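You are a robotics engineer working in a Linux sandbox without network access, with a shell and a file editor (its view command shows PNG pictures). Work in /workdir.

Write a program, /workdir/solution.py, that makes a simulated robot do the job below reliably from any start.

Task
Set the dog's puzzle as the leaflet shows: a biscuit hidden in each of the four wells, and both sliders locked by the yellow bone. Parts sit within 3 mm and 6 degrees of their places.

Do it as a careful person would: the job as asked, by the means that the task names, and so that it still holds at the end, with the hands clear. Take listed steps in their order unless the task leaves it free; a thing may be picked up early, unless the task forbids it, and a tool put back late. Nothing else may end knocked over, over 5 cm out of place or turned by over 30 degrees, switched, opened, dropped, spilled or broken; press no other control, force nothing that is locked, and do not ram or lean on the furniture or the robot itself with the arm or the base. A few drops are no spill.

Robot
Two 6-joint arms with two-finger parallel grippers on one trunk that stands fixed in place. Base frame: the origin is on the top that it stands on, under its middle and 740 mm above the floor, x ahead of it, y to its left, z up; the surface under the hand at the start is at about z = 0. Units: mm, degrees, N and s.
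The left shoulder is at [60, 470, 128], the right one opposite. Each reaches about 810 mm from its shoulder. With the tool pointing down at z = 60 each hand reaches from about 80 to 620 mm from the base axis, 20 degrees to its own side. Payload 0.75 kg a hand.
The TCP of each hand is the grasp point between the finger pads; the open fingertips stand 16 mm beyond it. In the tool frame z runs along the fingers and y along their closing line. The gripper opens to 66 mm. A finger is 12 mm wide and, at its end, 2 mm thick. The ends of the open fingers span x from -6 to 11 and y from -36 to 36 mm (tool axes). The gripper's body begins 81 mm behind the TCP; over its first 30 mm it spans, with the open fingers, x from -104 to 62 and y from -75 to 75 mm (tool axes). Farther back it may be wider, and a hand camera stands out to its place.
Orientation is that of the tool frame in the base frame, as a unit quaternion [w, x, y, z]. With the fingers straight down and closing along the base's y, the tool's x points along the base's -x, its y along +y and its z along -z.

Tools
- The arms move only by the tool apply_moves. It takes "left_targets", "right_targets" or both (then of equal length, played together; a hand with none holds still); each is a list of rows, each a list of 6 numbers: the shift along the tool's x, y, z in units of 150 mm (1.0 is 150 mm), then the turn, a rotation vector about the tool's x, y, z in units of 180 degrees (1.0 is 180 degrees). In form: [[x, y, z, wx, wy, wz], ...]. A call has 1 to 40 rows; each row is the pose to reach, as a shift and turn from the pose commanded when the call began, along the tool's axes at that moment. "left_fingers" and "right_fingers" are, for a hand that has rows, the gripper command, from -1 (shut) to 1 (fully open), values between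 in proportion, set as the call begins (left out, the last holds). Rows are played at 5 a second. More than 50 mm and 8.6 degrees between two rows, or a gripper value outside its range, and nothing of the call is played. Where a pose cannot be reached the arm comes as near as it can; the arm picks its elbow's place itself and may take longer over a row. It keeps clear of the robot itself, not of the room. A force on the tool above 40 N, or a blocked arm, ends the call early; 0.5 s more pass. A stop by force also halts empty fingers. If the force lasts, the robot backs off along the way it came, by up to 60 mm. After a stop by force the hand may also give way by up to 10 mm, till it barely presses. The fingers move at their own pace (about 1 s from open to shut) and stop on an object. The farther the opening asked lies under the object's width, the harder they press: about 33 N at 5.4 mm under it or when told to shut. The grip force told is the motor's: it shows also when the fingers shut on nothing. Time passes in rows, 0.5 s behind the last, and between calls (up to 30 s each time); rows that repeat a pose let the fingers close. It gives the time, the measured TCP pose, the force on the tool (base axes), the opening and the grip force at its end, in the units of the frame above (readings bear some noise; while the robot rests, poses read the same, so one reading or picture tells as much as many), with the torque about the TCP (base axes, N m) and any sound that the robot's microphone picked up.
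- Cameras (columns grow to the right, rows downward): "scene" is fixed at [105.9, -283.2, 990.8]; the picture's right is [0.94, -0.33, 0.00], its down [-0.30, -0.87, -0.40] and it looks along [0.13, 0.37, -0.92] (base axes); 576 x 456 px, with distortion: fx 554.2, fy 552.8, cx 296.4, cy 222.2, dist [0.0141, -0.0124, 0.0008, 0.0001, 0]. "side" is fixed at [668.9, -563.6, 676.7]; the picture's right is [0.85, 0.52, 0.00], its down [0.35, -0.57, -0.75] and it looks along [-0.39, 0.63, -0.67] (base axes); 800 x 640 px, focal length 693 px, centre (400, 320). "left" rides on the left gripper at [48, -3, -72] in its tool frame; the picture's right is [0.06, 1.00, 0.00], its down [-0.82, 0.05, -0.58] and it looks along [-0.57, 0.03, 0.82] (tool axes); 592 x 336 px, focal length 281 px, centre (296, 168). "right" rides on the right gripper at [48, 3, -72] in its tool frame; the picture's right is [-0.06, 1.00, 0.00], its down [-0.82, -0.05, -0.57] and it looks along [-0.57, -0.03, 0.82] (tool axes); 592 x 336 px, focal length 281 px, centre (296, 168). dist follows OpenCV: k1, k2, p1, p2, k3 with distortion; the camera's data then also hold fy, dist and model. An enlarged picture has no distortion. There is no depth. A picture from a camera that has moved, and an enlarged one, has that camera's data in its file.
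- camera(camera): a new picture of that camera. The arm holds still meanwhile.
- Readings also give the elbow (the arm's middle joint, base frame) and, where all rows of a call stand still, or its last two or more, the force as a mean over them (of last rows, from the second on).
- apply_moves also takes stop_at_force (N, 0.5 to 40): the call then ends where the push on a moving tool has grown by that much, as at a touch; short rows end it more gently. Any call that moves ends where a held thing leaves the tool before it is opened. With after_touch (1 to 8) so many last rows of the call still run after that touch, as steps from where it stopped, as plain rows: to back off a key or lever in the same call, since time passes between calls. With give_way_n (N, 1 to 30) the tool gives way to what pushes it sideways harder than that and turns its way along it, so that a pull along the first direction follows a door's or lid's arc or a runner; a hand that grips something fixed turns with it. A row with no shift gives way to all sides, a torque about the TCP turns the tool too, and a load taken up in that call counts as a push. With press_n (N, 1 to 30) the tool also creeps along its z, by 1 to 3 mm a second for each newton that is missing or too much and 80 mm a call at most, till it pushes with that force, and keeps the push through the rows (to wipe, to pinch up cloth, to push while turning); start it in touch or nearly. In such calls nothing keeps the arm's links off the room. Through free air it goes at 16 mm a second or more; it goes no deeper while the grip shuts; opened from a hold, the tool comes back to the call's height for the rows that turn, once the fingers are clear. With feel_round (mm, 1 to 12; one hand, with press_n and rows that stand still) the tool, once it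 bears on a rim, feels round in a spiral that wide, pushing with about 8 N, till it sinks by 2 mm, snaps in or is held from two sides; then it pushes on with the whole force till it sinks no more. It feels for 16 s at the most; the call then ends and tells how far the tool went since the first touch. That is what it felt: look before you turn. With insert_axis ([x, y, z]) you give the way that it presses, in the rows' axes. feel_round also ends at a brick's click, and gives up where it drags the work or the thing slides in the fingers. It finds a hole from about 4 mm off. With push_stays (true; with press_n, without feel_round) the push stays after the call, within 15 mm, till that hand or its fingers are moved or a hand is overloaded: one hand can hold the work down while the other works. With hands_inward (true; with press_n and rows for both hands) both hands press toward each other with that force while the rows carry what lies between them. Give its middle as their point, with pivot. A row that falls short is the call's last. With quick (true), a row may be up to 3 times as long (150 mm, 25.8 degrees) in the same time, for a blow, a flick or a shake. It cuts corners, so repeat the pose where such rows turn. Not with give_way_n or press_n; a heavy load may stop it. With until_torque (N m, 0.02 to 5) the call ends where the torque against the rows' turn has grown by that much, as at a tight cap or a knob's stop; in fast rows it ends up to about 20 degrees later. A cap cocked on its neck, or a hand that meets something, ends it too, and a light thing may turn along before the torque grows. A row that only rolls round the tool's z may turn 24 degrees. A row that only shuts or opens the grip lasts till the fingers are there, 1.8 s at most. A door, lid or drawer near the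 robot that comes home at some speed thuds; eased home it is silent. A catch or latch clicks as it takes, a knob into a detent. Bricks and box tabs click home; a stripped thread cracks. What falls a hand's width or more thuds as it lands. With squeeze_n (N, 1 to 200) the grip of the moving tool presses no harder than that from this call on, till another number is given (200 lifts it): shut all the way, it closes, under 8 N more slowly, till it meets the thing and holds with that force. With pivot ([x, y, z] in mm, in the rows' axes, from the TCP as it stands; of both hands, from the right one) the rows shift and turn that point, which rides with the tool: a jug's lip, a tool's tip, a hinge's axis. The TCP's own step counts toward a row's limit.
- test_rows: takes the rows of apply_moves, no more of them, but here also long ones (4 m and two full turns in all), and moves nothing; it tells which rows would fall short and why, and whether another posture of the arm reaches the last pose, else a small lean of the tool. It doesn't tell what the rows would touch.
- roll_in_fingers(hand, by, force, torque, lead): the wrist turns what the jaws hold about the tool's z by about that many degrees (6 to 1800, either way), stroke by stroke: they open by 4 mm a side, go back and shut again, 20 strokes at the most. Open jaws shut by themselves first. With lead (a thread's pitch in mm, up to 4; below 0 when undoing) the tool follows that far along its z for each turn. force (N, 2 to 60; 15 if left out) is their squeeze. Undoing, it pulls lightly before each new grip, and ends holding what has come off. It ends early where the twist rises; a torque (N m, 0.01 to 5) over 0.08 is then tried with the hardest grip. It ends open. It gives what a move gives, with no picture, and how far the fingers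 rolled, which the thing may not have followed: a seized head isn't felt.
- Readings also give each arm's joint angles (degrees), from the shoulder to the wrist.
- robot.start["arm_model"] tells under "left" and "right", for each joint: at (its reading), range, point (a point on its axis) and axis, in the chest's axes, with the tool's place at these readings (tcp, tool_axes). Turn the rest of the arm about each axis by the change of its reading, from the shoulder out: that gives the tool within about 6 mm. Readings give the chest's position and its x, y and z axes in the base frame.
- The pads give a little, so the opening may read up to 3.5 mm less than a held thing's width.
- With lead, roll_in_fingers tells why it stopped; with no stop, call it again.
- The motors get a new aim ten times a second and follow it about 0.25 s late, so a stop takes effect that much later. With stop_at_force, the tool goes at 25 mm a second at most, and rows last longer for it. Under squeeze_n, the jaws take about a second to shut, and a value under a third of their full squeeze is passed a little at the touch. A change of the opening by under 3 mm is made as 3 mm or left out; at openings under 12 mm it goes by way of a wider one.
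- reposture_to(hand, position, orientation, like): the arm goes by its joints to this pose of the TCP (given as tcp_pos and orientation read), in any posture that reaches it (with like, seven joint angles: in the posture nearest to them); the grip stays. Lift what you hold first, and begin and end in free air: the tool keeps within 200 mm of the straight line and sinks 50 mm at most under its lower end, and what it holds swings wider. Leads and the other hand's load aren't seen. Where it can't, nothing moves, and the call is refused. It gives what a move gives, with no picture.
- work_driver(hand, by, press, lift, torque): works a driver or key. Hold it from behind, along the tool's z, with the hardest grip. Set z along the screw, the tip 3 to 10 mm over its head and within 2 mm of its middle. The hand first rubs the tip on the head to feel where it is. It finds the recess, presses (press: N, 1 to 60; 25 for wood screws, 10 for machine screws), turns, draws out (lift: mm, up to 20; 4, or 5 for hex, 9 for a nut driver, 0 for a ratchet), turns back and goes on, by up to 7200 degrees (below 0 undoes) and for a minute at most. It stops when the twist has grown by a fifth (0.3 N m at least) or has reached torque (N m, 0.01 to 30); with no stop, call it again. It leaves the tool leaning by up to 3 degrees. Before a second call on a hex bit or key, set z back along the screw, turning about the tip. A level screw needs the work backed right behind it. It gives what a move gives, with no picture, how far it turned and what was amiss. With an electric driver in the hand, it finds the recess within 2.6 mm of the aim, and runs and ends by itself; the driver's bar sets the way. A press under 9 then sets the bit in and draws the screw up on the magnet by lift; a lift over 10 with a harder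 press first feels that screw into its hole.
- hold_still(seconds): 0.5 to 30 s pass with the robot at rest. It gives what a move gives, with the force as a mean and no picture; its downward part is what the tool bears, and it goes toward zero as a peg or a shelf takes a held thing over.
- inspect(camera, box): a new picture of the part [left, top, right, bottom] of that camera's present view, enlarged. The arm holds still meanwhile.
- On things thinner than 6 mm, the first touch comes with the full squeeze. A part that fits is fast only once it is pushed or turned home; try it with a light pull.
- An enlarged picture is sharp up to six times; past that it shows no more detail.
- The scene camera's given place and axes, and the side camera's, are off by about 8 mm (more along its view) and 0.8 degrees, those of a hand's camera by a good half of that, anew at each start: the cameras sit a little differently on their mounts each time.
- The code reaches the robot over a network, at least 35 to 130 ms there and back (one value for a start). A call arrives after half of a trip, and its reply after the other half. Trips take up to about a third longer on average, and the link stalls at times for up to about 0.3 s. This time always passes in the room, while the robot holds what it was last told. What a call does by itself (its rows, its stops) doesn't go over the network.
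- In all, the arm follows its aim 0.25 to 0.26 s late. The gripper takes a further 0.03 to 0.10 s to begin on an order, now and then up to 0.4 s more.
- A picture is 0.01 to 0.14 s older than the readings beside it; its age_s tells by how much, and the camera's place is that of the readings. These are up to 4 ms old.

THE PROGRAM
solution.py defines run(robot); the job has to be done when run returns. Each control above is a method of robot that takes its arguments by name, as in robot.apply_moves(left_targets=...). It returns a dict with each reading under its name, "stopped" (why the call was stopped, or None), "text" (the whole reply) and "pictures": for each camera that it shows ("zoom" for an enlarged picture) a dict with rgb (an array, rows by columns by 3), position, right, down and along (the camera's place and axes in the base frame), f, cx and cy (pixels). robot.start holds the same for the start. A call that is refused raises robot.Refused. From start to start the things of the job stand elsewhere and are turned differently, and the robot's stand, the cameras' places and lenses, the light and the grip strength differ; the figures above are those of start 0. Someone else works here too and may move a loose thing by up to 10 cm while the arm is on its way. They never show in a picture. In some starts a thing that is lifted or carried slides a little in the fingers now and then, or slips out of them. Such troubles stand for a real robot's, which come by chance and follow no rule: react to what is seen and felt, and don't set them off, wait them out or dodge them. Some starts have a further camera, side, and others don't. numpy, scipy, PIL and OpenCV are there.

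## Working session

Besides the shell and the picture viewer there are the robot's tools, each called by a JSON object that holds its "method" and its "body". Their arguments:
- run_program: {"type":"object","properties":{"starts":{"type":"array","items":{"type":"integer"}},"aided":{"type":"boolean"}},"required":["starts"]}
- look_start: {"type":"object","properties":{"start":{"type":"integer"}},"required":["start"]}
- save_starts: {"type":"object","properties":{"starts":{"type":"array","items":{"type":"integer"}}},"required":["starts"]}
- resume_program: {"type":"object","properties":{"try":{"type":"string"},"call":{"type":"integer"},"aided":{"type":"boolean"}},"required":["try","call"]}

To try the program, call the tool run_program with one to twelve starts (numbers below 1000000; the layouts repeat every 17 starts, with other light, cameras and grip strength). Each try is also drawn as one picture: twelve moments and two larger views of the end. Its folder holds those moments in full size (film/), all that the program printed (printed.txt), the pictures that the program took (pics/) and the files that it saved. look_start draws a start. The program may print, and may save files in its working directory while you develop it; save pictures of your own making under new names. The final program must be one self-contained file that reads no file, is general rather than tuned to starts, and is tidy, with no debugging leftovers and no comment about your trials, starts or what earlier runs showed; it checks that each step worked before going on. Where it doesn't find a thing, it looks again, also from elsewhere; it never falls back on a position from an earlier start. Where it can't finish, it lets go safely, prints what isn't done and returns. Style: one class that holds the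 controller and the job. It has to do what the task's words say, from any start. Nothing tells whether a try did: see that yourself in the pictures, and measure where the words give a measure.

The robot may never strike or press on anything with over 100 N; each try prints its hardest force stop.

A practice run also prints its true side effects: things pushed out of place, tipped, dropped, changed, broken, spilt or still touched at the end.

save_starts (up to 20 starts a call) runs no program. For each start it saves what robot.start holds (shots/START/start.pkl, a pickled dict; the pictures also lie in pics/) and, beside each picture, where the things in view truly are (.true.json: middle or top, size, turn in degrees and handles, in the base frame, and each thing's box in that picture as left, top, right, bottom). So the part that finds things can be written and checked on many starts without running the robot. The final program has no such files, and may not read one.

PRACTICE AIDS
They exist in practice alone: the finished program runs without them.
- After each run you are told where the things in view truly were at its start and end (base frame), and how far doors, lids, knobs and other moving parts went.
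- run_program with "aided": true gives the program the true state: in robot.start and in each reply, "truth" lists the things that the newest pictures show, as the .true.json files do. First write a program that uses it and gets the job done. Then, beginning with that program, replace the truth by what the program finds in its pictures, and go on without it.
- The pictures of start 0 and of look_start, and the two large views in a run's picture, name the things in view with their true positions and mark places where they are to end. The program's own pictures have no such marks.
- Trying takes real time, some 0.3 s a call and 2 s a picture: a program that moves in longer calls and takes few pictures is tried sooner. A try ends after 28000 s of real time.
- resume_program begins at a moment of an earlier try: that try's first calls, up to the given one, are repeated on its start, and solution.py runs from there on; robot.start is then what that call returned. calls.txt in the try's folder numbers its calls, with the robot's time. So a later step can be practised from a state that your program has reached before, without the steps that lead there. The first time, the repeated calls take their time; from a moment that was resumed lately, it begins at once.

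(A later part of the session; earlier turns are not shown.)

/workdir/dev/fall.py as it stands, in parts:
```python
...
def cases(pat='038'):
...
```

```bash
cd /workdir; cat src/a_geometry.py src/b_shapes.py
```

```text
"""Sets the dog's puzzle: four biscuits, two sliders, the bone and both covers.

Poses are 4 x 4 matrices, lengths are in mm and angles in radians.
"""
from contextlib import suppress
from dataclasses import make_dataclass
from itertools import chain
from types import SimpleNamespace as Record

import cv2
import numpy as np

DEG = np.pi / 180
X, Y, Z = np.eye(3)


# ---------------------------------------------------------------- poses

def rotation(vector):
    return cv2.Rodrigues(np.asarray(vector, float))[0]


def rotation_vector(matrix):
    skew = np.array([matrix[2, 1] - matrix[1, 2], matrix[0, 2] - matrix[2, 0], matrix[1, 0] - matrix[0, 1]]) / 2
    sine, cosine = np.linalg.norm(skew), (matrix[0, 0] + matrix[1, 1] + matrix[2, 2] - 1) / 2
    if sine < 1e-4:
        return skew if cosine > 0 else cv2.Rodrigues(np.array(matrix[:3, :3]))[0].ravel()
    return skew * np.arctan2(sine, cosine) / sine


def pose(shift=(0, 0, 0), turn=(0, 0, 0)):
    result = np.eye(4)
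    result[:3, :3], result[:3, 3] = rotation(turn), shift
    return result


def pose_of_axes(position, axes):
    u, _, v = np.linalg.svd(np.array(axes, float).T)
    result = pose(position)
    result[:3, :3] = u @ v
    return result


def pose_of_quaternion(position, quaternion):
    vector = np.array(quaternion[1:], float)
    sine = max(np.linalg.norm(vector), 1e-9)
    return pose(position, vector / sine * 2 * np.arctan2(sine, quaternion[0]))


def quaternion_of(frame):
    turn = rotation_vector(frame)
    half = np.linalg.norm(turn) / 2
    return np.r_[np.cos(half), np.sin(half) * unit(turn)]


def inverse(frame):
    result = np.eye(4)
    result[:3, :3] = frame[:3, :3].T
    result[:3, 3] = -frame[:3, 3] @ frame[:3, :3]
    return result


def difference(start, end):
    """Shift and turn from one pose to another, in the axes of the first."""
    step = inverse(start) @ end
    return np.r_[step[:3, 3], rotation_vector(step)]


def apart(one, other):
    """The level distance between two poses."""
    return np.linalg.norm(one[:2, 3] - other[:2, 3])


def near_enough(miss, flat, height):
    return np.hypot(miss[0], miss[1]) < flat and abs(miss[2]) < height and np.linalg.norm(miss[3:]) < 1.5 * DEG


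def blend(start, end, share):
    step = difference(start, end) * share
    return start @ pose(step[:3], step[3:])


def transform(frame, points):
    return np.asarray(points, float) @ frame[:3, :3].T + frame[:3, 3]


def raised(frame, height):
    return pose(Z * height) @ frame


def heading(frame):
    return np.arctan2(frame[1, 0] - frame[0, 1], frame[0, 0] + frame[1, 1])


def tilt(frame):
    return np.arccos(np.clip(frame[2, 2], -1, 1))


def levelled(frame, height=0.0):
    return pose((frame[0, 3], frame[1, 3], height), Z * heading(frame))


def wrapped(angle, period=2 * np.pi):
    return (angle + period / 2) % period - period / 2


def unit(vectors):
    return vectors / np.maximum(np.linalg.norm(vectors, axis=-1, keepdims=True), 1e-9)


def grid(*axes):
    return np.stack(np.meshgrid(*axes, indexing='ij'), -1).reshape(-1, len(axes)).astype(float)


def altered(record, **changes):
    return Record(**{**vars(record), **changes})


# ---------------------------------------------------------------- shapes
# The board's x runs along its channel, its y from the channel toward the paw print.

RAIL_TOP, BOARD_TOP, FLOOR, WELL_FLOOR = 42.0, 37.0, 29.0, 9.0
CHANNEL_Y, CHANNEL_END, SLIDER_X = -40.0, 82.5, 55.5
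ROUND_AT, SQUARE_AT = (-52.0, 46.0), (52.0, 46.0)
WELLS = ((-SLIDER_X, CHANNEL_Y), (SLIDER_X, CHANNEL_Y), ROUND_AT, SQUARE_AT)
WELL_RADIUS = 17.0
FINGERTIP = 16.0


def board_height(x, y):
    """Height of the bare board over points of its own frame; 0 beside it."""
    along, across = abs(x), abs(y - CHANNEL_Y)
    height = BOARD_TOP * (np.hypot(np.maximum(along - 88.5, 0), np.maximum(abs(y) - 75.5, 0)) < 16.5)
    height[(along < CHANNEL_END) & (across < 26)] = FLOOR
    height[np.hypot(x - ROUND_AT[0], y - ROUND_AT[1]) < 26] = FLOOR
    height[np.maximum(abs(x - SQUARE_AT[0]), abs(y - SQUARE_AT[1])) < 24] = FLOOR
    height[np.minimum(np.hypot(along - SLIDER_X, across),
                      np.hypot(along - SQUARE_AT[0], y - SQUARE_AT[1])) < WELL_RADIUS] = WELL_FLOOR
    height[(along > 29.2) & (along < 89.8) & (across > 20.3) & (across < 35.7)] = RAIL_TOP
    return height


def line_edge(start, end, bright, spacing=3.0, polar=1):
    """Rows of point, tangent, way to the brighter side, and whether that side is sure."""
    start, end = np.array(start, float), np.array(end, float)
    count = max(2, int(np.linalg.norm(end - start) / spacing))
    share = 0.04 + 0.92 * (np.arange(count)[:, None] + 0.5) / count
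    return np.c_[start + (end - start) * share, np.tile(np.r_[unit(end - start), bright, polar], (count, 1))]


def oval_edge(centre, a, b, count, outward=1, polar=1, first=0.0, span=2 * np.pi):
    angle = first + span * (np.arange(count) + 0.5) / count
    cos, sin, zero = np.cos(angle), np.sin(angle), np.zeros(count)
    return np.c_[np.c_[a * cos, b * sin, zero] + centre, unit(np.c_[-a * sin, b * cos, zero]),
                 outward * unit(np.c_[b * cos, a * sin, zero]), zero + polar]


def board_edges():
    top, paw, rail = BOARD_TOP, BOARD_TOP + 0.4, RAIL_TOP - 0.2
    sx, sy = SQUARE_AT
    edges = [oval_edge((*ROUND_AT, top), 25.9, 25.9, 60), oval_edge((0, 40.2, paw), 7.5, 6.6, 18)]
    edges += [oval_edge((*well, FLOOR), WELL_RADIUS, WELL_RADIUS, 36) for well in WELLS]
    for s in (1, -1):
        edges += [line_edge((-88.5, 92 * s, top), (88.5, 92 * s, top), -s * Y, 4),
                  line_edge((105 * s, -75.5, top), (105 * s, 75.5, top), -s * X, 4),
                  line_edge((-29, CHANNEL_Y + 26 * s, top), (29, CHANNEL_Y + 26 * s, top), s * Y, 2),
                  line_edge((CHANNEL_END * s, -60, top), (CHANNEL_END * s, -20, top), s * X),
                  line_edge((sx - 24, sy + 24 * s, top), (sx + 24, sy + 24 * s, top), s * Y, 2.5),
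                  line_edge((sx + 24 * s, sy - 24, top), (sx + 24 * s, sy + 24, top), s * X, 2.5),
                  oval_edge((11.05 * s, 47.7, paw), 3, 3.85, 10), oval_edge((3.95 * s, 55.25, paw), 3, 3.85, 10)]
        for t in (1, -1):
            inner, outer = CHANNEL_Y + 20.2 * t, CHANNEL_Y + 35.8 * t
            corner, first = (88.5 * s, 75.5 * t, top), np.arctan2(t, s) - np.pi / 4
            edges += [oval_edge(corner, 16.5, 16.5, 5, -1, 1, first, np.pi / 2),
                      line_edge((29.2 * s, inner, rail), (89.8 * s, inner, rail), t * Y, 4, 0),
                      line_edge((29.2 * s, outer, rail), (89.8 * s, outer, rail), t * Y, 4, 0),
                      line_edge((29.2 * s, inner, rail), (29.2 * s, outer, rail), -s * X, 4, 0),
                      line_edge((89.8 * s, inner, rail), (89.8 * s, outer, rail), s * X, 4, 0)]
            edges += [oval_edge((x * s, CHANNEL_Y + 31 * t, RAIL_TOP + 0.3), 2.85, 2.85, 8, 1, 0) for x in (38, 81)]
    return np.vstack(edges)


def finger_edges(opening):
    """The outline of both fingers as the hand's camera sees it, in the tool frame."""
    edges = []
    for s in (1, -1):
        near, far = np.array([7.7, s * opening / 2, FINGERTIP]), np.array([-2.25, s * opening / 2, FINGERTIP])
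        back = near + 1.6 * s * Y
        edges += [line_edge(near, far, -s * Y, 1), line_edge(near, back, X + Z, 1),
                  line_edge(back, back + 22 * np.array([0.192, 0.463 * s, -1]), X + s * Y, 1),
                  line_edge(far, far + 50 * np.array([-0.36, 0.1 * s, -1]), -s * Y, 2)]
    return np.vstack(edges)


def finger_solid(opening, side):
    """Corners of a hull round one finger, in the tool frame."""
    corners = [(7.7 + 0.192 * h, y, FINGERTIP - h) for h in (0, 66) for y in (0.1 * h, 1.6 + 0.463 * h)]
    corners += [(-2.3 - 0.36 * h, y, FINGERTIP - h) for h in (0, 66) for y in (0.1 * h, 1.6 + 0.463 * h)]
    return (np.array(corners) + Y * opening / 2) * (1, side, 1)


def block(half_x, half_y, low, high, bevel):
    corners = grid((1, -1), (1, -1), (1, -1))[:, None]
    ways = np.array([X, Y, Z, unit(X + Y), unit(X + Z), unit(Y + Z)])
    half = np.array([half_x, half_y, (high - low) / 2])
    return (corners * (half - bevel + bevel * ways)).reshape(-1, 3) + Z * (low + high) / 2


def turned(profile, x=0.0, y=0.0, count=36):
    angle = np.arange(count) * 2 * np.pi / count
    return np.vstack([np.c_[x + r * np.cos(angle), y + r * np.sin(angle), np.full(count, z)] for r, z in profile])


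def knob(foot):
    head = ((8.7, 14.6), (10, 15.1), (10.5, 16.4), (10.5, 20.2), (10, 21.4), (8.7, 21.9))
    return [turned(((9, foot), (9, foot + 16)), count=24), turned([(r, foot + z) for r, z in head], count=24)]


def bone_solids():
    posts = [turned(((6.2, 14), (6.2, 32), (4.1, 34)), x, y, 16) for x, y in grid((19, -19), (5.25, -5.25))]
    return [block(28, 25, 0, 14, 1.3), block(16, 6, 14, 34, 2.2)] + posts


# solids: convex pieces; posts: (radius, height) of cylinders round it; period: the turn that looks the same (0: any);
# tips, hold: heights of the fingertips and of the pads' touch in the grip; squeeze: the grip's force in N;
# hue, palest: its range of hues and least saturation; tint: the mix of colours that shows it best.
BISCUIT = Record(name='biscuit', count=4, height=15.5, radius=13.5, period=0, tips=5.5, hold=8.5, squeeze=6,
                 solids=[turned(((11.6, 0), (12.8, 1.3), (13.35, 5.5), (13.35, 9.8), (12.8, 14), (11.6, 15.3)))],
                 posts=((13.5, 16),), hue=(17, 35), palest=0.3, tint=(1, 0, -1))
SLIDER = Record(name='slider', count=2, height=35, radius=36, period=np.pi, tips=20, hold=30, squeeze=200,
                solids=[block(26, 25, 0, 6.9, 1), block(26, 17.9, 6.9, 12.9, 1)] + knob(13),
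                posts=((35, 13), (11, 35)), hue=(195, 240), palest=0.2, tint=(-1, 0, 1))
BONE = Record(name='bone', count=1, height=34, radius=37.5, period=np.pi, tips=20, hold=26, squeeze=200,
              solids=bone_solids(), posts=((36, 14), (26, 34)), hue=(37, 62), palest=0.3, tint=(0, 1, -1))
ROUND_COVER = Record(name='round cover', count=1, height=52, radius=25, period=0, tips=37, hold=47, squeeze=200,
                     solids=[turned(((25, 0), (25, 11.7), (16.2, 29.8)), count=48)] + knob(29.8),
                     posts=((25, 20), (20, 30), (11, 52)), hue=(-14, 11), palest=0.22, tint=(1, -1, 0))
SQUARE_COVER = Record(name='square cover', count=1, height=40, radius=32.5, period=np.pi / 2, tips=25, hold=35,
                      squeeze=200, solids=[block(23, 23, 0, 17.9, 1.2)] + knob(17.9),
                      posts=((31, 18), (11, 40)), hue=(90, 155), palest=0.14, tint=(-1, 1, 0))
KINDS = (BISCUIT, SLIDER, BONE, ROUND_COVER, SQUARE_COVER)
BOARD_EDGES = board_edges()
BOARD_SOLID = np.vstack([turned(((16.5, 0), (16.5, BOARD_TOP)), x, y, 16)
                         for x, y in grid((88.5, -88.5), (75.5, -75.5))])
Part = make_dataclass('Part', ['kind', 'pose'], eq=False)
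Place = make_dataclass('Place', ['kind', 'name', 'rest', 'entry', 'part', 'nudges'], eq=False)

# The leaflet's frame lies in the middle of its lower edge, with y pointing to its back.
LEAFLET_HALF, LEAFLET_DEPTH, LEAFLET_TOP = 210.0, 193.0, np.array([0.0, 148.0, 263.0])
LEAFLET_SOLID = np.array([X * s * LEAFLET_HALF + corner for s in (1, -1)
                          for corner in (0 * Y, LEAFLET_TOP, Y * LEAFLET_DEPTH)])


def leaflet_places():
    """The places in the board's frame, in the leaflet's order; a part is put in at entry and ends at rest."""
    def place(kind, name, rest, entry=None):
        return Place(kind, name, pose(rest), pose(entry or rest), None, 0)

    gap = (0, CHANNEL_Y, FLOOR)
    names = ('first slider', 'second slider', 'round cover', 'square cover')
    return [*(place(BISCUIT, f'biscuit under the {name}', (*at, WELL_FLOOR), (*at, FLOOR + 2))
              for name, at in zip(names, WELLS)),
            *(place(SLIDER, name, (*at, FLOOR), gap) for name, at in zip(names[:2], WELLS)),
            place(BONE, 'bone', gap),
            place(ROUND_COVER, names[2], (*ROUND_AT, FLOOR)),
            place(SQUARE_COVER, names[3], (*SQUARE_AT, FLOOR))]


def thickness(kind, yaw):
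    """What the fingers span when they take a part at this yaw of the hand; None where they get no hold."""
    if kind is not BONE:
        return 26.5 if kind is BISCUIT else 21.0
    return 12.0 if abs(np.sin(yaw)) < 0.01 else 50.4 if abs(np.cos(yaw)) < 0.01 else None
```

```bash
cd /workdir; cat src/d_arm.py; cat dev/t_up2.py dev/fall.py dev/exp_fall.py
```

```text
# ---------------------------------------------------------------- the arms

JOINTS = [0, 1, 3, 4, 5, 6]
AXES = np.array([-Z, Y, Y, -X, Y, -X])
FLANGE = pose(turn=Y * np.pi / 2)
FULL_OPENING = 66.0
STIFFNESS = np.array([43, 265, 227, 10.4, 37, 10.4]) * 1000
# How far a joint's aim leads the joint while it turns backward and forward, and the least turn worth asking for.
USUAL_LEAD = np.array([[-0.12, -2.1, -0.45, -0.15, -1.15, -0.2], [0.12, 0.4, 0.9, 0.15, -0.55, 0.2]]) * DEG
LEAST_TURN = np.array([0.05, 0.25, 0.12, 0.15, 0.12, 0.3]) * DEG
# Spread of the errors in an arm's readings: one offset for each joint, then a shift and a turn of the tool.
ERROR_SPREAD = np.r_[np.array([1.5, 0.35, 0.4, 3, 1.5, 2.5]) * DEG, 1.2, 0.3, 0.5, np.full(3, 0.25 * DEG)]


def arm_of(start, side):
    model = start['arm_model'][side]
    points = np.array(model['point'])[JOINTS] + start['chest position']
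    at, shoulder = np.array(model['at'])[JOINTS] * DEG, points[1]
    upper, fore, outward = points[2] - shoulder, points[4] - points[2], np.cross(model['axis'][1], Z)
    rise, slope = np.arctan2(upper[2], upper @ outward), np.arctan2(fore[2], fore @ outward)
    return Record(side=side, shoulder=shoulder, upper=np.linalg.norm(upper), fore=np.linalg.norm(fore),
                  hand=np.linalg.norm(np.array(model['tcp']) + start['chest position'] - points[4]),
                  zero=np.array([0, -rise - at[1], rise - slope - at[2], 0, 0, 0]),
                  limits=np.array([model['range'][i] for i in JOINTS]).T * DEG, errors=np.zeros(12),
                  lead=USUAL_LEAD.copy(), held=None, parked=False, halted=False)


def links(arm, joints):
    frames = [pose(arm.shoulder)]
    for length, axis, angle in zip((0, 0, arm.upper, arm.fore, 0, 0), AXES, joints + arm.zero):
        frames.append(frames[-1] @ pose(X * length, axis * angle))
    return frames[1:] + [frames[-1] @ pose(X * arm.hand) @ FLANGE]


def tool_of(arm, joints):
    return links(arm, joints)[-1]


def stretch(arm, tool):
    return np.linalg.norm(tool[:3, 3] - arm.hand * tool[:3, 2] - arm.shoulder) / (arm.upper + arm.fore)


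def joints_of(arm, tool):
    """Joint angles for a tool pose, elbow up; the arm comes out straight where the pose is too far."""
    x, y, z = tool[:3, 3] - arm.hand * tool[:3, 2] - arm.shoulder
    span, bearing, pitch = np.sqrt(x * x + y * y + z * z), np.arctan2(y, x), np.arctan2(z, np.hypot(x, y))
    rise, slope = (pitch + s * np.arccos(np.clip((a * a + span * span - b * b) / (2 * a * span), -1, 1))
                   for s, a, b in ((1, arm.upper, arm.fore), (-1, arm.fore, arm.upper)))
    wrist = rotation(Y * slope) @ rotation(-Z * bearing) @ tool[:3, :3] @ FLANGE[:3, :3].T
    return np.array([-bearing, -rise, rise - slope, -np.arctan2(wrist[1, 0], -wrist[2, 0]),
                     np.arccos(np.clip(wrist[0, 0], -1, 1)), -np.arctan2(wrist[0, 1], wrist[0, 2])]) - arm.zero


def true_tool(arm, read_joints, errors):
    return tool_of(arm, read_joints + errors[:6]) @ pose(errors[6:9], errors[9:])


def joints_for(arm, tool):
    """What the joints must read for the tool truly to be there."""
    return joints_of(arm, tool @ inverse(pose(arm.errors[6:9], arm.errors[9:]))) - arm.errors[:6]


def jacobian_of(arm, joints, point):
    frames = np.array(links(arm, joints + arm.errors[:6])[:6])
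    axes = np.einsum('nij,nj->ni', frames[:, :3, :3], AXES)
    return np.vstack([np.cross(axes, point - frames[:, :3, 3]).T, axes.T])


def within_reach(arm, tool, joints):
    room = np.minimum(joints - arm.limits[0], arm.limits[1] - joints).min()
    return stretch(arm, tool) < 0.975 and room > 7 * DEG and joints[4] > 15 * DEG


def drawn_in(arm, tool):
    """The pose itself, or the nearest one toward the shoulder that the arm reaches."""
    while stretch(arm, tool) > 0.975:
        tool = pose(3 * unit(arm.shoulder + arm.hand * tool[:3, 2] - tool[:3, 3])) @ tool
    return tool


def pointing_down(point, yaw, lean=0.0):
    """A tool pose whose fingers lean toward yaw, with the camera on the other side."""
    return pose(point, Z * yaw) @ pose(turn=Y * (np.pi - lean))


def course(arm, start, end, pace):
    """Joint angles along a straight line of the tool, pace mm a row at most, easing in and out."""
    first, last = tool_of(arm, start)[:3, 3], tool_of(arm, end)[:3, 3]
    length = max(np.linalg.norm(last - first), 260 * abs(end - start).max())
    count = max(2, int(np.ceil(1.3 * length / pace)))
    path = []
    for share in np.arange(1, count) / count:
        share -= 0.3 * np.sin(2 * np.pi * share) / (2 * np.pi)
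        joints = start + (end - start) * share
        tool, point = tool_of(arm, joints), first + (last - first) * share
        swing = wrapped(np.angle(complex(*(point - arm.shoulder)[:2]) / complex(*(tool[:3, 3] - arm.shoulder)[:2])))
        tool = pose(turn=Z * swing) @ tool
        tool[:3, 3] = point
        path.append(joints + wrapped(joints_of(arm, tool) - joints))
    return path + [end]


def short_steps(arm, start, end):
    """Joint angles that lead to end in steps no longer than a row may be."""
    gap, middle = difference(tool_of(arm, start), tool_of(arm, end)), (start + end) / 2
    if np.linalg.norm(gap[:3]) < 48 and np.linalg.norm(gap[3:]) < 8.3 * DEG:
        return [end]
    return short_steps(arm, start, middle) + short_steps(arm, middle, end)


def calibrated(arms, sightings, board):
    """Both arms' reading errors and the board's pose that best explain the sightings (arm, joints, fit in the tool)."""
    def solve(moved_at):
        spread = np.r_[ERROR_SPREAD, ERROR_SPREAD, 40, 40, 5 * DEG, 60, 60, 20 * DEG]

        def board_of(values, index):
            x, y, yaw = values[24:27] + values[27:] * (index >= moved_at)
            return board @ pose((x, y, 0), Z * yaw)

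        def misses(values):
            rows = [values / spread]
            for index, (arm, joints, fit) in enumerate(sightings):
                errors = values[:12] if arm is arms[0] else values[12:24]
                miss = difference(true_tool(arm, joints, errors) @ fit.pose, board_of(values, index))
                noise = 2 * fit.doubt + np.diag(np.square(spread_of(0.4, 0.4, 0.1, 0.12)))
                rows.append(np.linalg.solve(np.linalg.cholesky(noise), miss))
            return np.concatenate(rows)

        values = np.zeros(len(spread))
        for _ in range(4):
            now = misses(values)
            slopes = np.array([(misses(values + step) - now) * 1000 for step in np.diag(spread) / 1000]).T
            values -= spread * np.linalg.lstsq(slopes, now, rcond=None)[0]
        return np.square(misses(values)).sum(), values, board_of(values, len(sightings) - 1)

    best = solve(len(sightings))
    if best[0] > 15 * len(sightings):
        best = min([best] + [solve(index) for index in range(1, len(sightings))], key=lambda result: result[0])
    return best[1][:24].reshape(2, 12), best[2]


# ---------------------------------------------------------------- room to move

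NEARBY = np.vstack([0 * Z, turned(((1.5, 0), (3, 0), (4.5, 0)), count=8)])


def hand_points(opening):
    """Points on the gripper in the tool frame, each with the room that it needs."""
    fingers = [(x, s * (opening / 2 + y), FINGERTIP - h, 2 + 0.08 * h) for s in (1, -1) for h in (0, 6, 12, 25, 45, 66)
               for x in (7.7 + 0.192 * h, -2.3 - 0.36 * h) for y in (0.1 * h, 1.6 + 0.463 * h)]
    body = np.vstack([grid((-35, 15, 62), (-75, -38, 0, 38, 75), (-81, -140), (10,)),
                      grid((-112, -72), (-24, 0, 24), (-84, -135), (10,)), [(0, 0, -200, 55)]])
    return np.vstack([fingers, body])


OPEN_HAND = hand_points(FULL_OPENING)


def post_distance(points, posts):
    """Distance of each point from the nearest of some upright cylinders (x, y, radius, height)."""
    posts = np.array(posts)
    beside = np.linalg.norm(points[:, None, :2] - posts[:, :2], axis=2) - posts[:, 2]
    return np.maximum(beside, points[:, None, 2] - posts[:, 3]).min(1)


def board_distance(points, board):
    x, y, z = transform(inverse(board), points).T
    distance = np.maximum(np.maximum(abs(x) - 105, abs(y) - 92), z - RAIL_TOP)
    near = distance < 6
    if near.any():
        dx, dy, _ = NEARBY.T
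        over = z[near, None] - board_height(x[near, None] + dx, y[near, None] + dy)
        distance[near] = np.minimum(np.maximum(np.hypot(dx, dy), over).min(1), 6)
    return distance


def leaflet_distance(points, leaflet):
    x, y, z = transform(inverse(leaflet), points).T
    before_face = (z * LEAFLET_TOP[1] - y * LEAFLET_TOP[2]) / np.linalg.norm(LEAFLET_TOP)
    return np.max([abs(x) - LEAFLET_HALF, before_face, y - LEAFLET_DEPTH, z - LEAFLET_TOP[2]], axis=0) - 8
from fall import *
def shading(middles, axes, points, ray):
    start, along = points - middles[:, None], (ray @ axes.T).T
    height = np.einsum('cnk,ck->cn', start, axes)
    aside, across = start - height[..., None] * axes[:, None], ray - along[..., None] * axes[:, None]
    a, b = (across ** 2).sum(2) + 1e-9, (aside * across).sum(2)
    room = b * b - a * ((aside ** 2).sum(2) - R ** 2)
    band = [(-b + s * np.sqrt(abs(room))) / a for s in (-1, 1)]
    faces = np.sort([(s * H - height) / along for s in (-1, 1)], axis=0)
    hit = (room > 0) & (np.maximum(band[0], faces[0]) < np.minimum(band[1], faces[1]))
    up = np.where(band[0] > faces[0], (aside[..., 2] + band[0] * across[..., 2]) / R, -np.sign(along) * axes[:, 2:])
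    return hit * (A0 + np.maximum(up, 0))
R,H,A0=13,7.3,0.2
def cands():
    rows=[]
    for tip,z,span in ((90,22.3,180),(68,24,360),(45,24,360),(0,16.7,1)):
        for yaw in range(0,span,10):
            for a,b in grid(np.arange(-4.5,4.6,1.5),(-2,0,2)):
                if np.hypot(a*0.75,b)>3.9: continue
                rows.append((*rotation(Z*yaw*DEG)@(a,b,0)+Z*z,*rotation(Z*yaw*DEG)@(np.sin(tip*DEG),0,np.cos(tip*DEG))))
    return np.array(rows)
CAND=cands(); MOUTH=grid(*[np.arange(-15,16,1.5)]*2,(FLOOR,)); MOUTH=MOUTH[np.hypot(MOUTH[:,0],MOUTH[:,1])<15.8]
def scores(v,B,k,mode):
    w=np.r_[WELLS[k],0]; P=MOUTH+w; P=P[in_sight(v,B,P)&(sample(grown(v.hidden,3),project(v,B,P),1)==0)]
    if len(P)<0.5*len(MOUTH): return None
    img=v.rgb@np.array(mode,np.float32); s=sample(img,project(v,B,P)); ray=unit(P-transform(inverse(B),v.frame[:3,3]))
    m=shading(CAND[:,:3]+w,CAND[:,3:],P,ray)
    return unit(m-m.mean(1,keepdims=True))@unit(s-s.mean())
def d(c): return '%4.1f %4.1f a%3.0f t%2.0f'%(c[0],c[1],np.arctan2(c[4],c[3])/DEG%180,np.arccos(c[5])/DEG)
if __name__=='__main__':
    mode=eval(sys.argv[1]); A0=float(sys.argv[2]); print(len(CAND),len(MOUTH)); flat=[]; t0=time.time()
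    for c in cases():
        V=[(view_at(l)[0],B) for l,ok,B in c['looks'][1:]]
        S=[s for s in (scores(v,B,c['well'],mode) for v,B in V) if s is not None]; t=c['true']; J=np.mean(S,0)
        if t is None or t['p'][2]<18: flat.append('t%.0f:%.2f'%(np.arccos(CAND[J.argmax(),5])/DEG,J.max())); continue
        print('%4.1f %4.1f'%tuple(t['p'][:2]),'a%3.0f t%3d'%((t['yaw']+90)%180,t['tilt']),'||',d(CAND[J.argmax()]),'%.2f'%J.max(),'||',' | '.join(d(CAND[s.argmax()])[10:]+' %.2f'%s.max() for s in S))
    print(flat,time.time()-t0)
from ov import *
def cases(pat='038'):
    out=[]
    for d in sorted(glob.glob(f'/workdir/runs/{pat}_start*')):
        run=d.split('/')[-1]; L,m=load(run)
        for r in pickle.load(open(d+'/fall.pkl','rb')):
            t=None
            for c,ok,B,T in r['calls']:
                b=next((x for x in T if 'board' in x['name']),None)
                if not b: continue
                TB=pose((*b['centre'][:2],0),Z*b['yaw']*DEG)
                for x in T:
                    if 'biscuit' in x['name']:
                        p=transform(inverse(TB),x['centre'])
                        if np.linalg.norm(p[:2]-WELLS[r['well']])<25: t=dict(p=p-np.r_[WELLS[r['well']],0],tilt=x['tilt'],yaw=x['yaw']-b['yaw'],size=x['size'],z=x['foot_top_z'])
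            out.append(dict(run=run,well=r['well'],true=t,looks=[(L[c],ok,B) for c,ok,B,T in r['calls']]))
    return out
def crop(v,im,B,k,px=170,mm=26):
    P=np.r_[WELLS[k],26]; c=project(v,B,P); s=px/2/(mm*v.f/transform(inverse(v.frame)@B,P)[2])
    M=np.array([[s,0,px/2-s*c[0]],[0,s,px/2-s*c[1]]]); return cv2.warpAffine(im,M,(px,px),flags=cv2.INTER_CUBIC),M
if __name__=='__main__':
    C=[c for c in cases() if c['true'] and c['true']['p'][2]>18]; ims=[]
    for i,c in enumerate(C):
        print(i,c['run'],c['well'],c['true'],[ok for _,ok,_ in c['looks']])
        for l,ok,B in (c['looks']+c['looks'])[:4]:
            v,im=view_at(l); x,_=crop(v,im,B,c['well'],120); cv2.putText(x,str(i),(2,12),0,.45,(255,0,0),1); ims.append(x)
    sheet(ims,12)
_rng=np.random.default_rng(int(time.time()*1000)%100000)
class _Stop(BaseException): pass
_RES=[]
def _lower(self,arm,goal):
    a=_rng.uniform(0,2*np.pi); off=_rng.uniform(4,11); tip=_rng.choice([0,0,20,-20,30,-30])
    over=pose((off*np.cos(a),off*np.sin(a),_rng.uniform(18,45)))@goal
    tool=self.holding(arm,over); tipped=tool@pose(Z*13,Y*tip*DEG)@pose(-13*Z)
    if within_reach(arm,tipped,joints_for(arm,tipped)): tool=tipped
    else: tip=0
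    self.travel(arm,tool,14); self.settle(arm,tool,2,4)
    self.let_go(arm,14); self.rise(arm,CRUISE); self.set_fingers(arm,FULL_OPENING)
    point=transform(self.board,(*goal[:2,3],FLOOR)); k=int(np.linalg.norm(goal[:2,3]-np.array(WELLS),axis=1).argmin())
    self.travel(arm,self.lookout(arm,arm.tool,point),20); calls=[]
    for arm2,view in chain([(arm,self.look(arm))],self.views_of(point,(0,60,-60))):
        ok=self.track_board(arm2,view); calls.append((_CALLS[0],ok,self.board.copy(),_TRUTH[0]))
    _RES.append(dict(well=k,off=off,tip=tip,calls=calls))
    self.places[k].part=Part(BISCUIT,self.places[k].rest)
    _say('NOTE fell',k,tip,_true_on_board(BISCUIT,self.places[k].rest))
    if all(p.part for p in self.places[:4]): raise _Stop
PuzzleSetter.lower_biscuit=_lower
_lg=PuzzleSetter.let_go
PuzzleSetter.let_go=lambda s,arm,gap: arm.held and _lg(s,arm,gap)
PuzzleSetter.inspect=lambda *a:None
_run2=run
def run(robot):
    try: _run2(robot)
    except _Stop: pass
    pickle.dump(_RES,open('fall.pkl','wb')); open('trace.txt','w').write('\n'.join(_TXT)+'\n'); pickle.dump(_LOG,open('looks.pkl','wb'))
```

```bash
cd /workdir; cat dev/debug.py dev/exp_drop.py dev/ov.py build.py dev/ends.py; cat dev/t_tilt.py
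```

```text
import pickle, traceback, time, functools
_LOG=[]; _CALLS=[0]; _T=[0]; _TRUTH=[None]
def _f(v,n=1): return '['+' '.join(f'{x:.{n}f}' for x in np.ravel(v))+']'
def _show(d): return _f(np.r_[d[:3],d[3:]/DEG])
def _say(*a):
    _TXT.append(f'{_CALLS[0]:4d} {_T[0]:6.1f} '+' '.join(str(x) for x in a))
_TXT=[]
class _Proxy:
    def __init__(s,r): s._r=r; s.start=r.start; s.Refused=r.Refused; _TRUTH[0]=r.start.get('truth')
    def __getattr__(s,n):
        def call(**k):
            try: r=getattr(s._r,n)(**k)
            except s.Refused as e: _say('NOTE REFUSED',n,e); raise
            _CALLS[0]+=1; _T[0]=r.get('t',_T[0])
            if r.get('pictures') and r.get('truth'): _TRUTH[0]=r['truth']
            if 'out of reach' in r.get('text',''): _say('NOTE SHORT',[v for q,v in r.items() if 'out of reach' in q])
            if r.get('stopped'): _say('STOPPED',r['stopped'],'|',r['text'][:600].replace('\n',' / '))
            return r
        return call
def _wrap(name,after=None,before=None):
    old=getattr(PuzzleSetter,name)
    def new(s,*a,**k):
        if before: before(s,*a,**k)
        try: r=old(s,*a,**k)
        except Exception as e:
            if not hasattr(e,'said'): e.said=1; _say('SETBACK in',name,':',e,'' if type(e) in (RuntimeError,LookupError) else traceback.format_exc()[-700:].replace('\n','/'))
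            raise
        if after: after(s,r,*a,**k)
        return r
    setattr(PuzzleSetter,name,new)
_wrap('check_load',lambda s,at,arm:_say('    load at',_f(at[:3,3]),'tilt %.1f'%(tilt(at)/DEG),'lead',_f((arm.aim-arm.joints)/DEG)))
_wrap('glide',lambda s,r,arm,tool,pace=25,force=None:force is not None and arm.held and _say('    stage miss',_f(transform(arm.tool,FINGERTIP*Z)-transform(tool,FINGERTIP*Z))))
def _keep(s,view,arm):
    _LOG.append(dict(call=_CALLS[0],side=arm.side,frame=view.frame,tool=arm.tool,opening=arm.opening,table=arm.table,board=s.board,held=arm.held and (arm.held.kind.name,arm.held.grip),placed=[(p.kind.name,p.pose) for p in s.placed],loose=[(p.kind.name,p.pose) for p in s.loose]))
_wrap('look',_keep)
_wrap('plan',lambda s,p,*a:_say('PLAN',p.part.kind.name,p.arm.side,_f(p.part.pose[:2,3],0),'->',_f((p.place.rest if p.place else p.spot)[:2,3],0),'RELAY'*(p.place is None),'yaw %.0f lean %.0f cost %.1f'%(p.yaw/DEG,p.lean/DEG,p.cost)))
_wrap('pick',lambda s,r,p:_say('  picked span',p.arm.opening,'grip err',_show(difference(inverse(grip_pose(p.part.kind,p.yaw,p.lean)),p.arm.held.grip))))
_S=[0]
_wrap('settle',lambda s,r,arm,tool,flat,h,point=FINGERTIP*Z:_say('    settle',r,_CALLS[0]-_S[0],'calls miss',_f(transform(arm.tool,point)-transform(tool,point)),_f(rotation_vector(arm.tool[:3,:3]@tool[:3,:3].T)/DEG)),lambda *a,**k:_S.__setitem__(0,_CALLS[0]))
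_wrap('glide',lambda s,r,arm,tool,pace=25,force=None:force is None and _say('      glide',pace,'miss',_f(transform(arm.tool,FINGERTIP*Z)-transform(tool,FINGERTIP*Z)),'stretch %.2f'%stretch(arm,tool)))
_G=[0]
_wrap('check_grip',lambda s,r,arm,view:arm.held and _say('    grip change',_show(difference(_G[0],arm.held.grip)),arm.opening),lambda s,arm,view:_G.__setitem__(0,arm.held.grip))
_B=[0]
_wrap('track_board',lambda s,r,*a,**k:_say('    board',r,_show(difference(_B[0],s.board))),lambda s,*a,**k:_B.__setitem__(0,levelled(s.board)))
_wrap('calibrate',lambda s,r:[_say('CAL',a.side,_f(a.errors[:6]/DEG),_show(a.errors[6:])) for a in s.arms])
_wrap('survey',lambda s,r,**k:_say('SURVEY board',s.board is not None and _f([*s.board[:2,3],heading(s.board)/DEG]),'leaflet',s.leaflet and _f([*s.leaflet.pose[:2,3],heading(s.leaflet.pose)/DEG,s.leaflet.score]),[p.kind.name[:2]+_f(p.pose[:2,3],0) for p in s.loose]))
_wrap('travel',lambda s,r,arm,tool,pace=36:_say('      travel',pace,'miss',_f(transform(arm.tool,FINGERTIP*Z)-transform(tool,FINGERTIP*Z)),'low %.0f stretch %.2f'%(s.lowest(arm,arm.tool),stretch(arm,tool))))
def _true_on_board(kind,frame):
    T=_TRUTH[0] or []
    T=T['things'] if isinstance(T,dict) else T
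    b=[t for t in T if 'board' in t['name']]
    if not b: return None
    B=pose((*b[0]['centre'][:2],0),Z*b[0]['yaw']*DEG)
    c=[(transform(inverse(B),t['centre'])-frame[:3,3]-Z*t['size'][2]/2,t) for t in T if kind.name.split()[0] in t['name']]
    if not c: return None
    d,t=min(c,key=lambda e:np.linalg.norm(e[0])); return _f(d)+' tilt %s yaw %.0f'%(t['tilt'],wrapped((t['yaw']-b[0]['yaw'])*DEG,kind.period or 0.01)/DEG)
_FITS=[]
def _sighted(s,at,view,place,frame):
    kind=place.kind; fit=max(_FITS,key=lambda f:(getattr(f,'hug',0)+f.share)*min(f.count,30))
    _say('  INSPECT',kind.name,at is not None,'share %.2f n %d hug %.2f afloat %d'%(fit.share,fit.count,getattr(fit,'hug',0),getattr(fit,'afloat',0)),_show(difference(s.board@frame,fit.pose)),'true',_true_on_board(kind,frame))
_wrap('sighted',_sighted,lambda *a:_FITS.clear())
_fw=fit_biscuit_in_well
def fit_biscuit_in_well(*a):
    _FITS.append(_fw(*a)); return _FITS[-1]
for _n in ('take_step','free_hands','align','insert','bring','carry','push','inspect','set_down','lower_biscuit','centre','review','search','prepare'):
    if hasattr(PuzzleSetter,_n): _wrap(_n)
_wrap('centre',lambda s,r,place:_say('NOTE centred to',_f((place.part.pose-place.rest)[:2,3])),lambda s,place:_say('NOTE centre from',_f((place.part.pose-place.rest)[:2,3])))
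_wrap('search',None,lambda s,kind:_say('NOTE search',kind.name))
_wrap('review',None,lambda s:_say('REVIEW'))
_fm=fit_mount
def fit_mount(view,opening):
    f=_fm(view,opening); _say('NOTE'*int(f.share<.85),'mount share %.2f'%f.share); return f
_cal=calibrated
def calibrated(arms,sightings,board):
    _say('  sighting',sightings[-1][0].side,'share %.2f n %d'%(sightings[-1][2].share,sightings[-1][2].count)); return _cal(arms,sightings,board)
_fp=fit_part
def fit_part(view,kind,start,spread,reach,board=None):
    f=_fp(view,kind,start,spread,reach,board); _FITS.append(f)
    if spread[0]<30 and spread[0]!=7 and spread[2]!=0.3: _say('      fit',kind.name,'share %.2f n %d match %.2f seen %.2f'%(f.share,f.count,f.match,f.seen),_show(difference(start,f.pose)))
    return f
_fbi=fit_biscuit
def fit_biscuit(view,board,starts,spread,reaches):
    f=_fbi(view,board,starts,spread,reaches); _say('      fitbis',len(starts),'share %.2f n %d'%(f.share,f.count)); return f
_fs=find_stray
def find_stray(view,kind,board):
    f=_fs(view,kind,board); _say('NOTE stray',kind.name,f and (_f(f.pose[:3,3]),'tilt %.0f share %.2f match %.2f hug %.2f'%(tilt(f.pose)/DEG,f.share,f.match,f.hug)),'true',_true_on_board(kind,inverse(board)@f.pose) if f else ''); return f
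_fb=fit_board
def fit_board(view,start,spread,reaches):
    f=_fb(view,start,spread,reaches)
    if spread[0]<30: _say('      boardfit share %.2f n %d'%(f.share,f.count),_show(np.sqrt(np.diag(f.doubt))))
    return f
_LEAD=[np.zeros(6),np.zeros(6)]
def _leads(s,r,arm,*a,**k):
    d=(arm.lead-USUAL_LEAD)/DEG; _LEAD[0]=np.minimum(_LEAD[0],d.min(0)); _LEAD[1]=np.maximum(_LEAD[1],d.max(0))
_wrap('follow',_leads)
_run=run
def run(robot):
    t=time.process_time()
    proxy=_Proxy(robot)
    try: _run(proxy)
    except Exception: print(traceback.format_exc()[-1500:])
    if _TRUTH[0]:
        proxy.camera(camera='scene')
        want=[(SLIDER,(-SLIDER_X,CHANNEL_Y)),(SLIDER,(SLIDER_X,CHANNEL_Y)),(BONE,(0,CHANNEL_Y)),(ROUND_COVER,ROUND_AT),(SQUARE_COVER,SQUARE_AT)]
        _say('BISC',' | '.join(str(_true_on_board(BISCUIT,pose((*a,9)))) for a in WELLS))
        _say('FINAL',' | '.join(k.name[:2]+str(_true_on_board(k,pose((*a,FLOOR)))) for k,a in want))
    _say('leads',_f(_LEAD[0]),_f(_LEAD[1]))
    _say('END cpu %.0f'%(time.process_time()-t)); print(_TXT[-1])
    open('trace.txt','w').write('\n'.join(_TXT)+'\n'); pickle.dump(_LOG,open('looks.pkl','wb'))
_wrap('restate_aim',lambda s,r,arm:_say('NOTE restated; lead',_f((arm.aim-arm.joints)/DEG),'moved',_show(difference(_G[0],arm.tool))),lambda s,arm:_G.__setitem__(0,arm.tool))
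_rng=np.random.default_rng(int(time.time()*1000)%100000)
_dropped=set()
_carry=PuzzleSetter.carry
def _carry2(self,arm,entry):
    goal=_carry(self,arm,entry); kind=arm.held.kind
    if kind.name not in _dropped and kind.name in DROP:
        _dropped.add(kind.name)
        share=_rng.uniform(0,1)
        over=raised(goal,_rng.uniform(25,70)); over[:2,3]+=_rng.normal(0,1,2)*(12 if share<.5 else 45)
        tool=drawn_in(arm,self.holding(arm,over)); self.travel(arm,tool)
        _say('NOTE DROP',kind.name,_f(over[:3,3]))
        self.set_fingers(arm,arm.held.span+14); self.set_fingers(arm,0)
        self.check_grip(arm,self.look(arm))
    return goal
PuzzleSetter.carry=_carry2
DROP=(['biscuit','biscuit','biscuit','slider','bone','round cover','square cover'][_rng.integers(7)],)
from lib import *
KIND={k.name:k for k in KINDS}
def load(run):
    d=f'/workdir/runs/{run}'; L=pickle.load(open(d+'/looks.pkl','rb'))
    files=sorted(glob.glob(d+'/pics/*_left.png')+glob.glob(d+'/pics/*_right.png'))
    out={}
    calls=[l.split() for l in open(d+'/calls.txt')]
    allp=sorted(f for f in glob.glob(d+'/pics/*.png') if not f.split('/')[-1].startswith('000'))
    cams=[int(c[0]) for c in calls if c[-1]=='camera']
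    m=dict(zip(cams,allp))
    for t in open(d+'/trace.txt'):
        if 'restated' in t and 'moved [0.0 0.0 0.0 0.0 0.0 0.0]' in t and run<'025':
            r=int(t.split()[0]); m={c+(c>=r):f for c,f in m.items()}
    for l in L:
        if l['call'] in m: l['file']=m[l['call']]; out[l['call']]=l
    return out,m
def pic_of(f):
    j=json.load(open(f[:-4]+'.json')); j['rgb']=np.array(Image.open(f).convert('RGB')); return j
def view_at(l):
    j=pic_of(l['file']); v=view_of(j,l['table'],l['frame']); v.hidden=silhouette(v,l['tool'],[finger_solid(l['opening'],s) for s in (1,-1)]); return v,j['rgb']
def draw(l):
    v,im=view_at(l); im=im.copy()
    if l['board'] is not None: dots(im,project(v,l['board'],BOARD_EDGES[in_sight(v,l['board'],BOARD_EDGES[:,:3]),:3]),(255,0,255),10)
    things=[(n,p,(0,255,255)) for n,p in l['loose']]+[(n,l['board']@p,(0,0,0)) for n,p in l['placed']]
    if l['held']: things.append((l['held'][0],l['tool']@l['held'][1],(255,255,255)))
    for n,p,c in things:
        if transform(inverse(v.frame),p[:3,3])[2]>30: dots(im,solid_outline(v,p,KIND[n].solids)[1],c,11)
    cv2.putText(im,str(l['call']),(5,20),0,0.6,(255,0,0),2)
    return im
if __name__=='__main__':
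    ims=[]
    for a in sys.argv[1:]:
        if 'start' in a: L,m=load(a)
        else: ims.append(draw(L[int(a)]))
    sheet(ims,3,scale=0.85 if len(ims)>2 else 1)
import glob,sys
def source(extra=()):
    return ''.join(open(f).read() for f in sorted(glob.glob('/workdir/src/*.py')))+''.join('\n\n'+open(f).read() for f in extra)
if __name__=='__main__':
    s=source(sys.argv[1:]); compile(s,'solution.py','exec'); open('/workdir/solution.py','w').write(s); print(len(s.splitlines()),'lines')
import sys,numpy as np
W=[(-55.5,-40),(55.5,-40),(-52,46),(52,46)]
G={'b':W,'s':W[:2],'o':[(0,-40)],'r':[W[2]],'g':[W[3]]}; ZZ={'b':17,'s':47,'o':46,'r':55,'g':49}; P={'s':180,'o':180,'g':90}
for l in open(f'ends/{sys.argv[1]}.txt'):
    n,rest=l.split(' ',1); items=[i.split() for i in rest.split(';')]
    bx,by,ba=map(float,items[0][1:]); c,s=np.cos(np.radians(ba)),np.sin(np.radians(ba))
    out={k:[] for k in G}; yaw=[];dz=[]
    for k,*v in items[1:]:
        v=list(map(float,v)); x,y=v[0]-bx,v[1]-by; p=np.array([c*x+s*y,-s*x+c*y])
        d=np.linalg.norm(np.array(G[k])-p,axis=1); out[k].append((int(d.argmin()),d.min())); dz.append(abs(v[2]-ZZ[k]))
        if k in P: yaw.append(abs((v[3]-ba+P[k]/2)%P[k]-P[k]/2))
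    print(n,'wells',sorted(i for i,_ in out['b']),'bisc',' '.join('%.1f'%d for _,d in sorted(out['b'])),'| parts',' '.join('%.1f'%d for k in 'sorg' for _,d in out[k]),'| dz',max(dz),'yaw',max(yaw))
from ov import *
import os,re
def tilt_fit(view,board,tool,grip):
    starts=[tool@pose((x,0,z+13),Y*t*DEG)@pose(-13*Z)@grip for x,z,t in grid((-2,0,2),(-1.5,1.5),range(-36,37,12))]
    return fit_biscuit(view,board,starts,spread_of(0.7,0.7,4,0.01),(3,2,2))
if __name__=='__main__':
  out=[]
  for d in sorted(sum((glob.glob(f'/workdir/runs/{a}_start*') for a in sys.argv[1:]),[])):
    run=d.split('/')[-1]; L,m=load(run)
    for c,l in L.items():
        if l['held'] and l['held'][0]=='biscuit':
            v,im=view_at(l); g=l['held'][1]
            a=fit_biscuit(v,l['board'],[l['tool']@g],spread_of(0.15,0.15,0.2,0.01),(2,2))
            b=tilt_fit(v,l['board'],l['tool'],g); t=tilt(inverse(l['tool']@g)@b.pose)/DEG
            out.append((run,c,a.share,a.count,b.share,b.count,t))
            if a.share<0.75 or t>8 and b.share>a.share+0.05: print(run,c,'tight %.2f %d wide %.2f %d tilt %.0f'%out[-1][2:],flush=True)
  A=np.array([o[2:] for o in out]); print(len(A),np.percentile(A,[1,5,25,50,95,99],axis=0)); pickle.dump(out,open(f'tilt_{sys.argv[1]}.pkl','wb'))
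```

```bash
cd /workdir; cat dev/lib.py | head -50; for r in 032 033 034 035 036; do echo $r $(ls -d runs/${r}_* | wc -l) $(cat runs/${r}_*/trace.txt 2>/dev/null | grep -c 'fitbis 1 ') $(cat runs/${r}_*/trace.txt 2>/dev/null| grep 'fitbis 42' | awk '{print $6}' | sort | tr '\n' ' '); done; cat dev/t_tilt2.py; cat dev/t_edge.py | head -40
```

```text
import sys,pickle,glob,json,time
sys.path.insert(0,'/workdir')
import build
open('/workdir/dev/built.py','w').write(build.source())
from built import *
from PIL import Image
np.set_printoptions(precision=2,suppress=True,linewidth=200,sign=' ',floatmode='fixed')
def dots(im,pix,col=(255,0,0),r=14):
    for p in pix:
        if abs(p).max()<3000: cv2.circle(im,(int(p[0]*16),int(p[1]*16)),r,col,-1,cv2.LINE_AA,4)
    return im
def sheet(ims,cols=3,out='/workdir/pics/m.png',scale=1):
    h=max(i.shape[0] for i in ims); w=max(i.shape[1] for i in ims)
    W=Image.new('RGB',(w*cols,h*((len(ims)+cols-1)//cols)))
    for j,i in enumerate(ims): W.paste(Image.fromarray(i),((j%cols)*w,(j//cols)*h))
    if scale!=1: W=W.resize((int(W.width*scale),int(W.height*scale)),Image.LANCZOS)
    W.save(out)
def show(d): return np.r_[d[:3],d[3:]/DEG]
def truth(i):
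    T={}
    for f in glob.glob(f'/workdir/shots/{i}/pics/*.true.json'):
        for t in json.load(open(f))['things']: T[t['name'],tuple(t['centre'])]=t
    return list(T.values())
032 12 193 0.82 0.93 0.94 0.98 0.99 0.99
033 12 199 0.94 0.94 0.96 0.97 0.97 0.98 1.00
034 12 201 0.83 0.89 0.91 0.92 0.96 0.99 0.99 0.99 0.99 1.00 1.00 1.00 1.00
035 8 127 0.88 0.98 0.98 0.99 0.99 1.00
036 12 201 0.94 0.99 0.99 1.00 1.00
from t_tilt import *
ims=[]
for a in sys.argv[1:]:
    run,c=a.split(':'); L,m=load(run); ks=sorted(L); i=ks.index(int(c))
    for k in ks[i-1:i+2]:
        l=L[k]; v,im=view_at(l); big=cv2.resize(im[55:195,222:362],None,fx=1.6,fy=1.6,interpolation=cv2.INTER_CUBIC)
        cv2.putText(big,f'{run[4:]} {k}',(3,12),0,.45,(255,0,0),1); ims.append(big)
sheet(ims,6)
from ov import *
d='/workdir/runs/037_start2007/pics/'
def setup(side,ns):
    tab=table_colour(pic_of(d+f'000_{side}.png')); P=[pic_of(d+f'{n}_{side}.png') for n in ns]
    s=1 if side=='left' else -1
    given=pose_of_axes((48,-3*s,-72),[(0.06*s,1,0),(-0.82,0.05*s,-0.575),(-0.57,0.03*s,0.82)])
    f=fit_mount(view_of({**P[-1],'rgb':np.max([p['rgb'] for p in P],0)},tab,given),66.1)
    return tab,given,inverse(f.pose)@given
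S=dict(left=setup('left',('004','009','014')),right=setup('right',('019','023','028')))
B=pose((352,49,0),Z*12*DEG)
def get(n,opening=66.1):
    side=n.split('_')[1]; tab,given,mount=S[side]; j=pic_of(d+n+'.png'); tool=camera_pose(j)@inverse(given)
    v=view_of(j,tab,tool@mount); v.hidden=silhouette(v,tool,[finger_solid(opening,s) for s in (1,-1)])
    f=find_board(v,B[:3,3],60,spread_of(30,15,4,8))
    if f:
        c=B@inverse(f.pose); v.frame=c@v.frame; tool=c@tool
    return v,j['rgb'].copy(),tool,f
if __name__=='__main__':
    ims=[]
    for n in '183_right 186_right 191_left 194_left 204_right 213_right 258_right 267_right'.split():
        v,im,tool,f=get(n); w=v.hidden.copy()
        for k in (0,2): v.hidden=v.hidden|grown(silhouette(v,B@pose((*WELLS[k],9)),BISCUIT.solids),1)
        s=find_stray(v,BISCUIT,B)
        c=project(v,B,np.array([55.5,-40,28.])).astype(int); big=cv2.resize(im,None,fx=3,fy=3,interpolation=cv2.INTER_CUBIC)
        if s:
            at=inverse(B)@s.pose; print(n,transform(at,Z*7.65),'axis',at[:3,2],'%.2f %.2f %.2f'%(s.share,s.match,s.seen)); dots(big,solid_outline(v,s.pose,BISCUIT.solids)[1]*3+1,(0,255,255),14)
        else: print(n,None)
        big=cv2.copyMakeBorder(big,200,200,200,200,0); ims.append(big[c[1]*3+60:c[1]*3+340,c[0]*3+60:c[0]*3+340])
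        m=colour_mask(without_wood(v,B),BISCUIT).astype(np.uint8)*255; m=cv2.copyMakeBorder(cv2.resize(np.dstack([m]*3),None,fx=3,fy=3,interpolation=0),200,200,200,200,0); ims.append(m[c[1]*3+60:c[1]*3+340,c[0]*3+60:c[0]*3+340])
    sheet(ims,6,scale=0.8)
```

```bash
cd /workdir/dev; python3 - <<'E'
from fall import *
for c in cases():
    t=c['true']
    print(c['run'],c['well'],None if t is None else (np.round(t['p'],1),t['tilt'],round((t['yaw']+90)%180)))
E
```

```text
038_start0 0 (array([  3.30,   2.30,  17.00]), 180, 159)
038_start0 1 (array([ 2.60, -0.30, 22.00]), 90, 86)
038_start0 2 (array([-2.70, -2.00, 22.00]), 90, 10)
038_start0 3 (array([ 4.10, -0.60, 17.00]), 0, 5)
038_start1 0 (array([ 2.20, -3.90, 17.00]), 0, 17)
038_start1 2 (array([-1.60,  0.10, 17.00]), 0, 119)
038_start1 1 (array([ 2.80, -3.10, 17.00]), 180, 84)
038_start1 3 (array([-0.80,  2.40, 22.00]), 90, 113)
038_start106 1 (array([  0.50,   2.00,  22.00]), 90, 116)
038_start106 0 (array([  2.50,   0.00,  22.00]), 90, 22)
038_start106 2 (array([  2.00,   1.00,  24.00]), 109, 17)
038_start106 3 (array([-1.00,  3.00, 17.00]), 0, 41)
038_start12 1 (array([ 1.50, -1.20, 22.00]), 90, 159)
038_start12 0 (array([  1.10,   0.50,  22.00]), 90, 122)
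038_start12 3 (array([  1.20,   0.70,  17.00]), 180, 110)
038_start12 2 (array([-1.70, -2.10, 22.00]), 90, 71)
038_start13 1 (array([ 1.50, -1.10, 22.00]), 90, 73)
038_start13 0 (array([-0.90,  1.00, 17.00]), 0, 38)
038_start13 3 (array([  0.80,   1.80,  17.00]), 0, 36)
038_start13 2 (array([-1.40,  1.40, 17.00]), 180, 115)
038_start3 1 (array([  1.70,   0.20,  22.00]), 90, 21)
038_start3 0 (array([-2.20,  1.60, 22.00]), 90, 168)
038_start3 3 (array([-2.20,  1.60, 22.00]), 90, 110)
038_start3 2 (array([-1.30,  2.20, 22.00]), 90, 172)
038_start4 1 (array([-2.50,  1.00, 22.00]), 90, 153)
038_start4 0 (array([-0.50,  0.00, 22.00]), 90, 104)
038_start4 2 (array([-2.00,  0.00, 24.00]), 135, 126)
038_start4 3 (array([ 2.00, -1.00, 22.00]), 90, 20)
038_start5 1 (array([-3.90, -0.70, 17.00]), 0, 59)
038_start5 3 (array([ 4.70, -1.30, 22.00]), 90, 160)
038_start5 0 (array([-1.00,  2.40, 17.00]), 0, 90)
038_start5 2 (array([ 1.20, -0.40, 17.00]), 180, 32)
038_start6 3 (array([  1.10,   2.80,  22.00]), 90, 128)
038_start6 2 (array([-0.60, -2.20, 17.00]), 180, 127)
038_start6 1 (array([-1.40,  3.30, 17.00]), 180, 130)
038_start6 0 (array([-1.90,  0.30, 22.00]), 90, 132)
038_start7 1 (array([  0.50,   2.00,  17.00]), 180, 143)
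038_start7 0 (array([-1.50,  1.00, 17.00]), 180, 78)
038_start7 2 (array([  0.00,  11.00,  37.00]), 0, 152)
038_start7 3 (array([ 0.00, -3.00, 17.00]), 180, 96)
038_start8 2 (array([-1.10,  1.70, 24.00]), 111, 138)
038_start8 3 (array([-1.00,  0.60, 22.00]), 90, 98)
038_start8 0 (array([  1.90,   1.10,  22.00]), 90, 149)
038_start8 1 (array([  0.80,   2.00,  17.00]), 0, 41)
038_start9 1 (array([-0.70, -1.00, 17.00]), 180, 36)
038_start9 0 (array([  0.60,   1.30,  22.00]), 90, 89)
038_start9 2 (array([  4.20,   2.10,  17.00]), 180, 177)
038_start9 3 (array([-0.20, -0.80, 22.00]), 90, 110)
```

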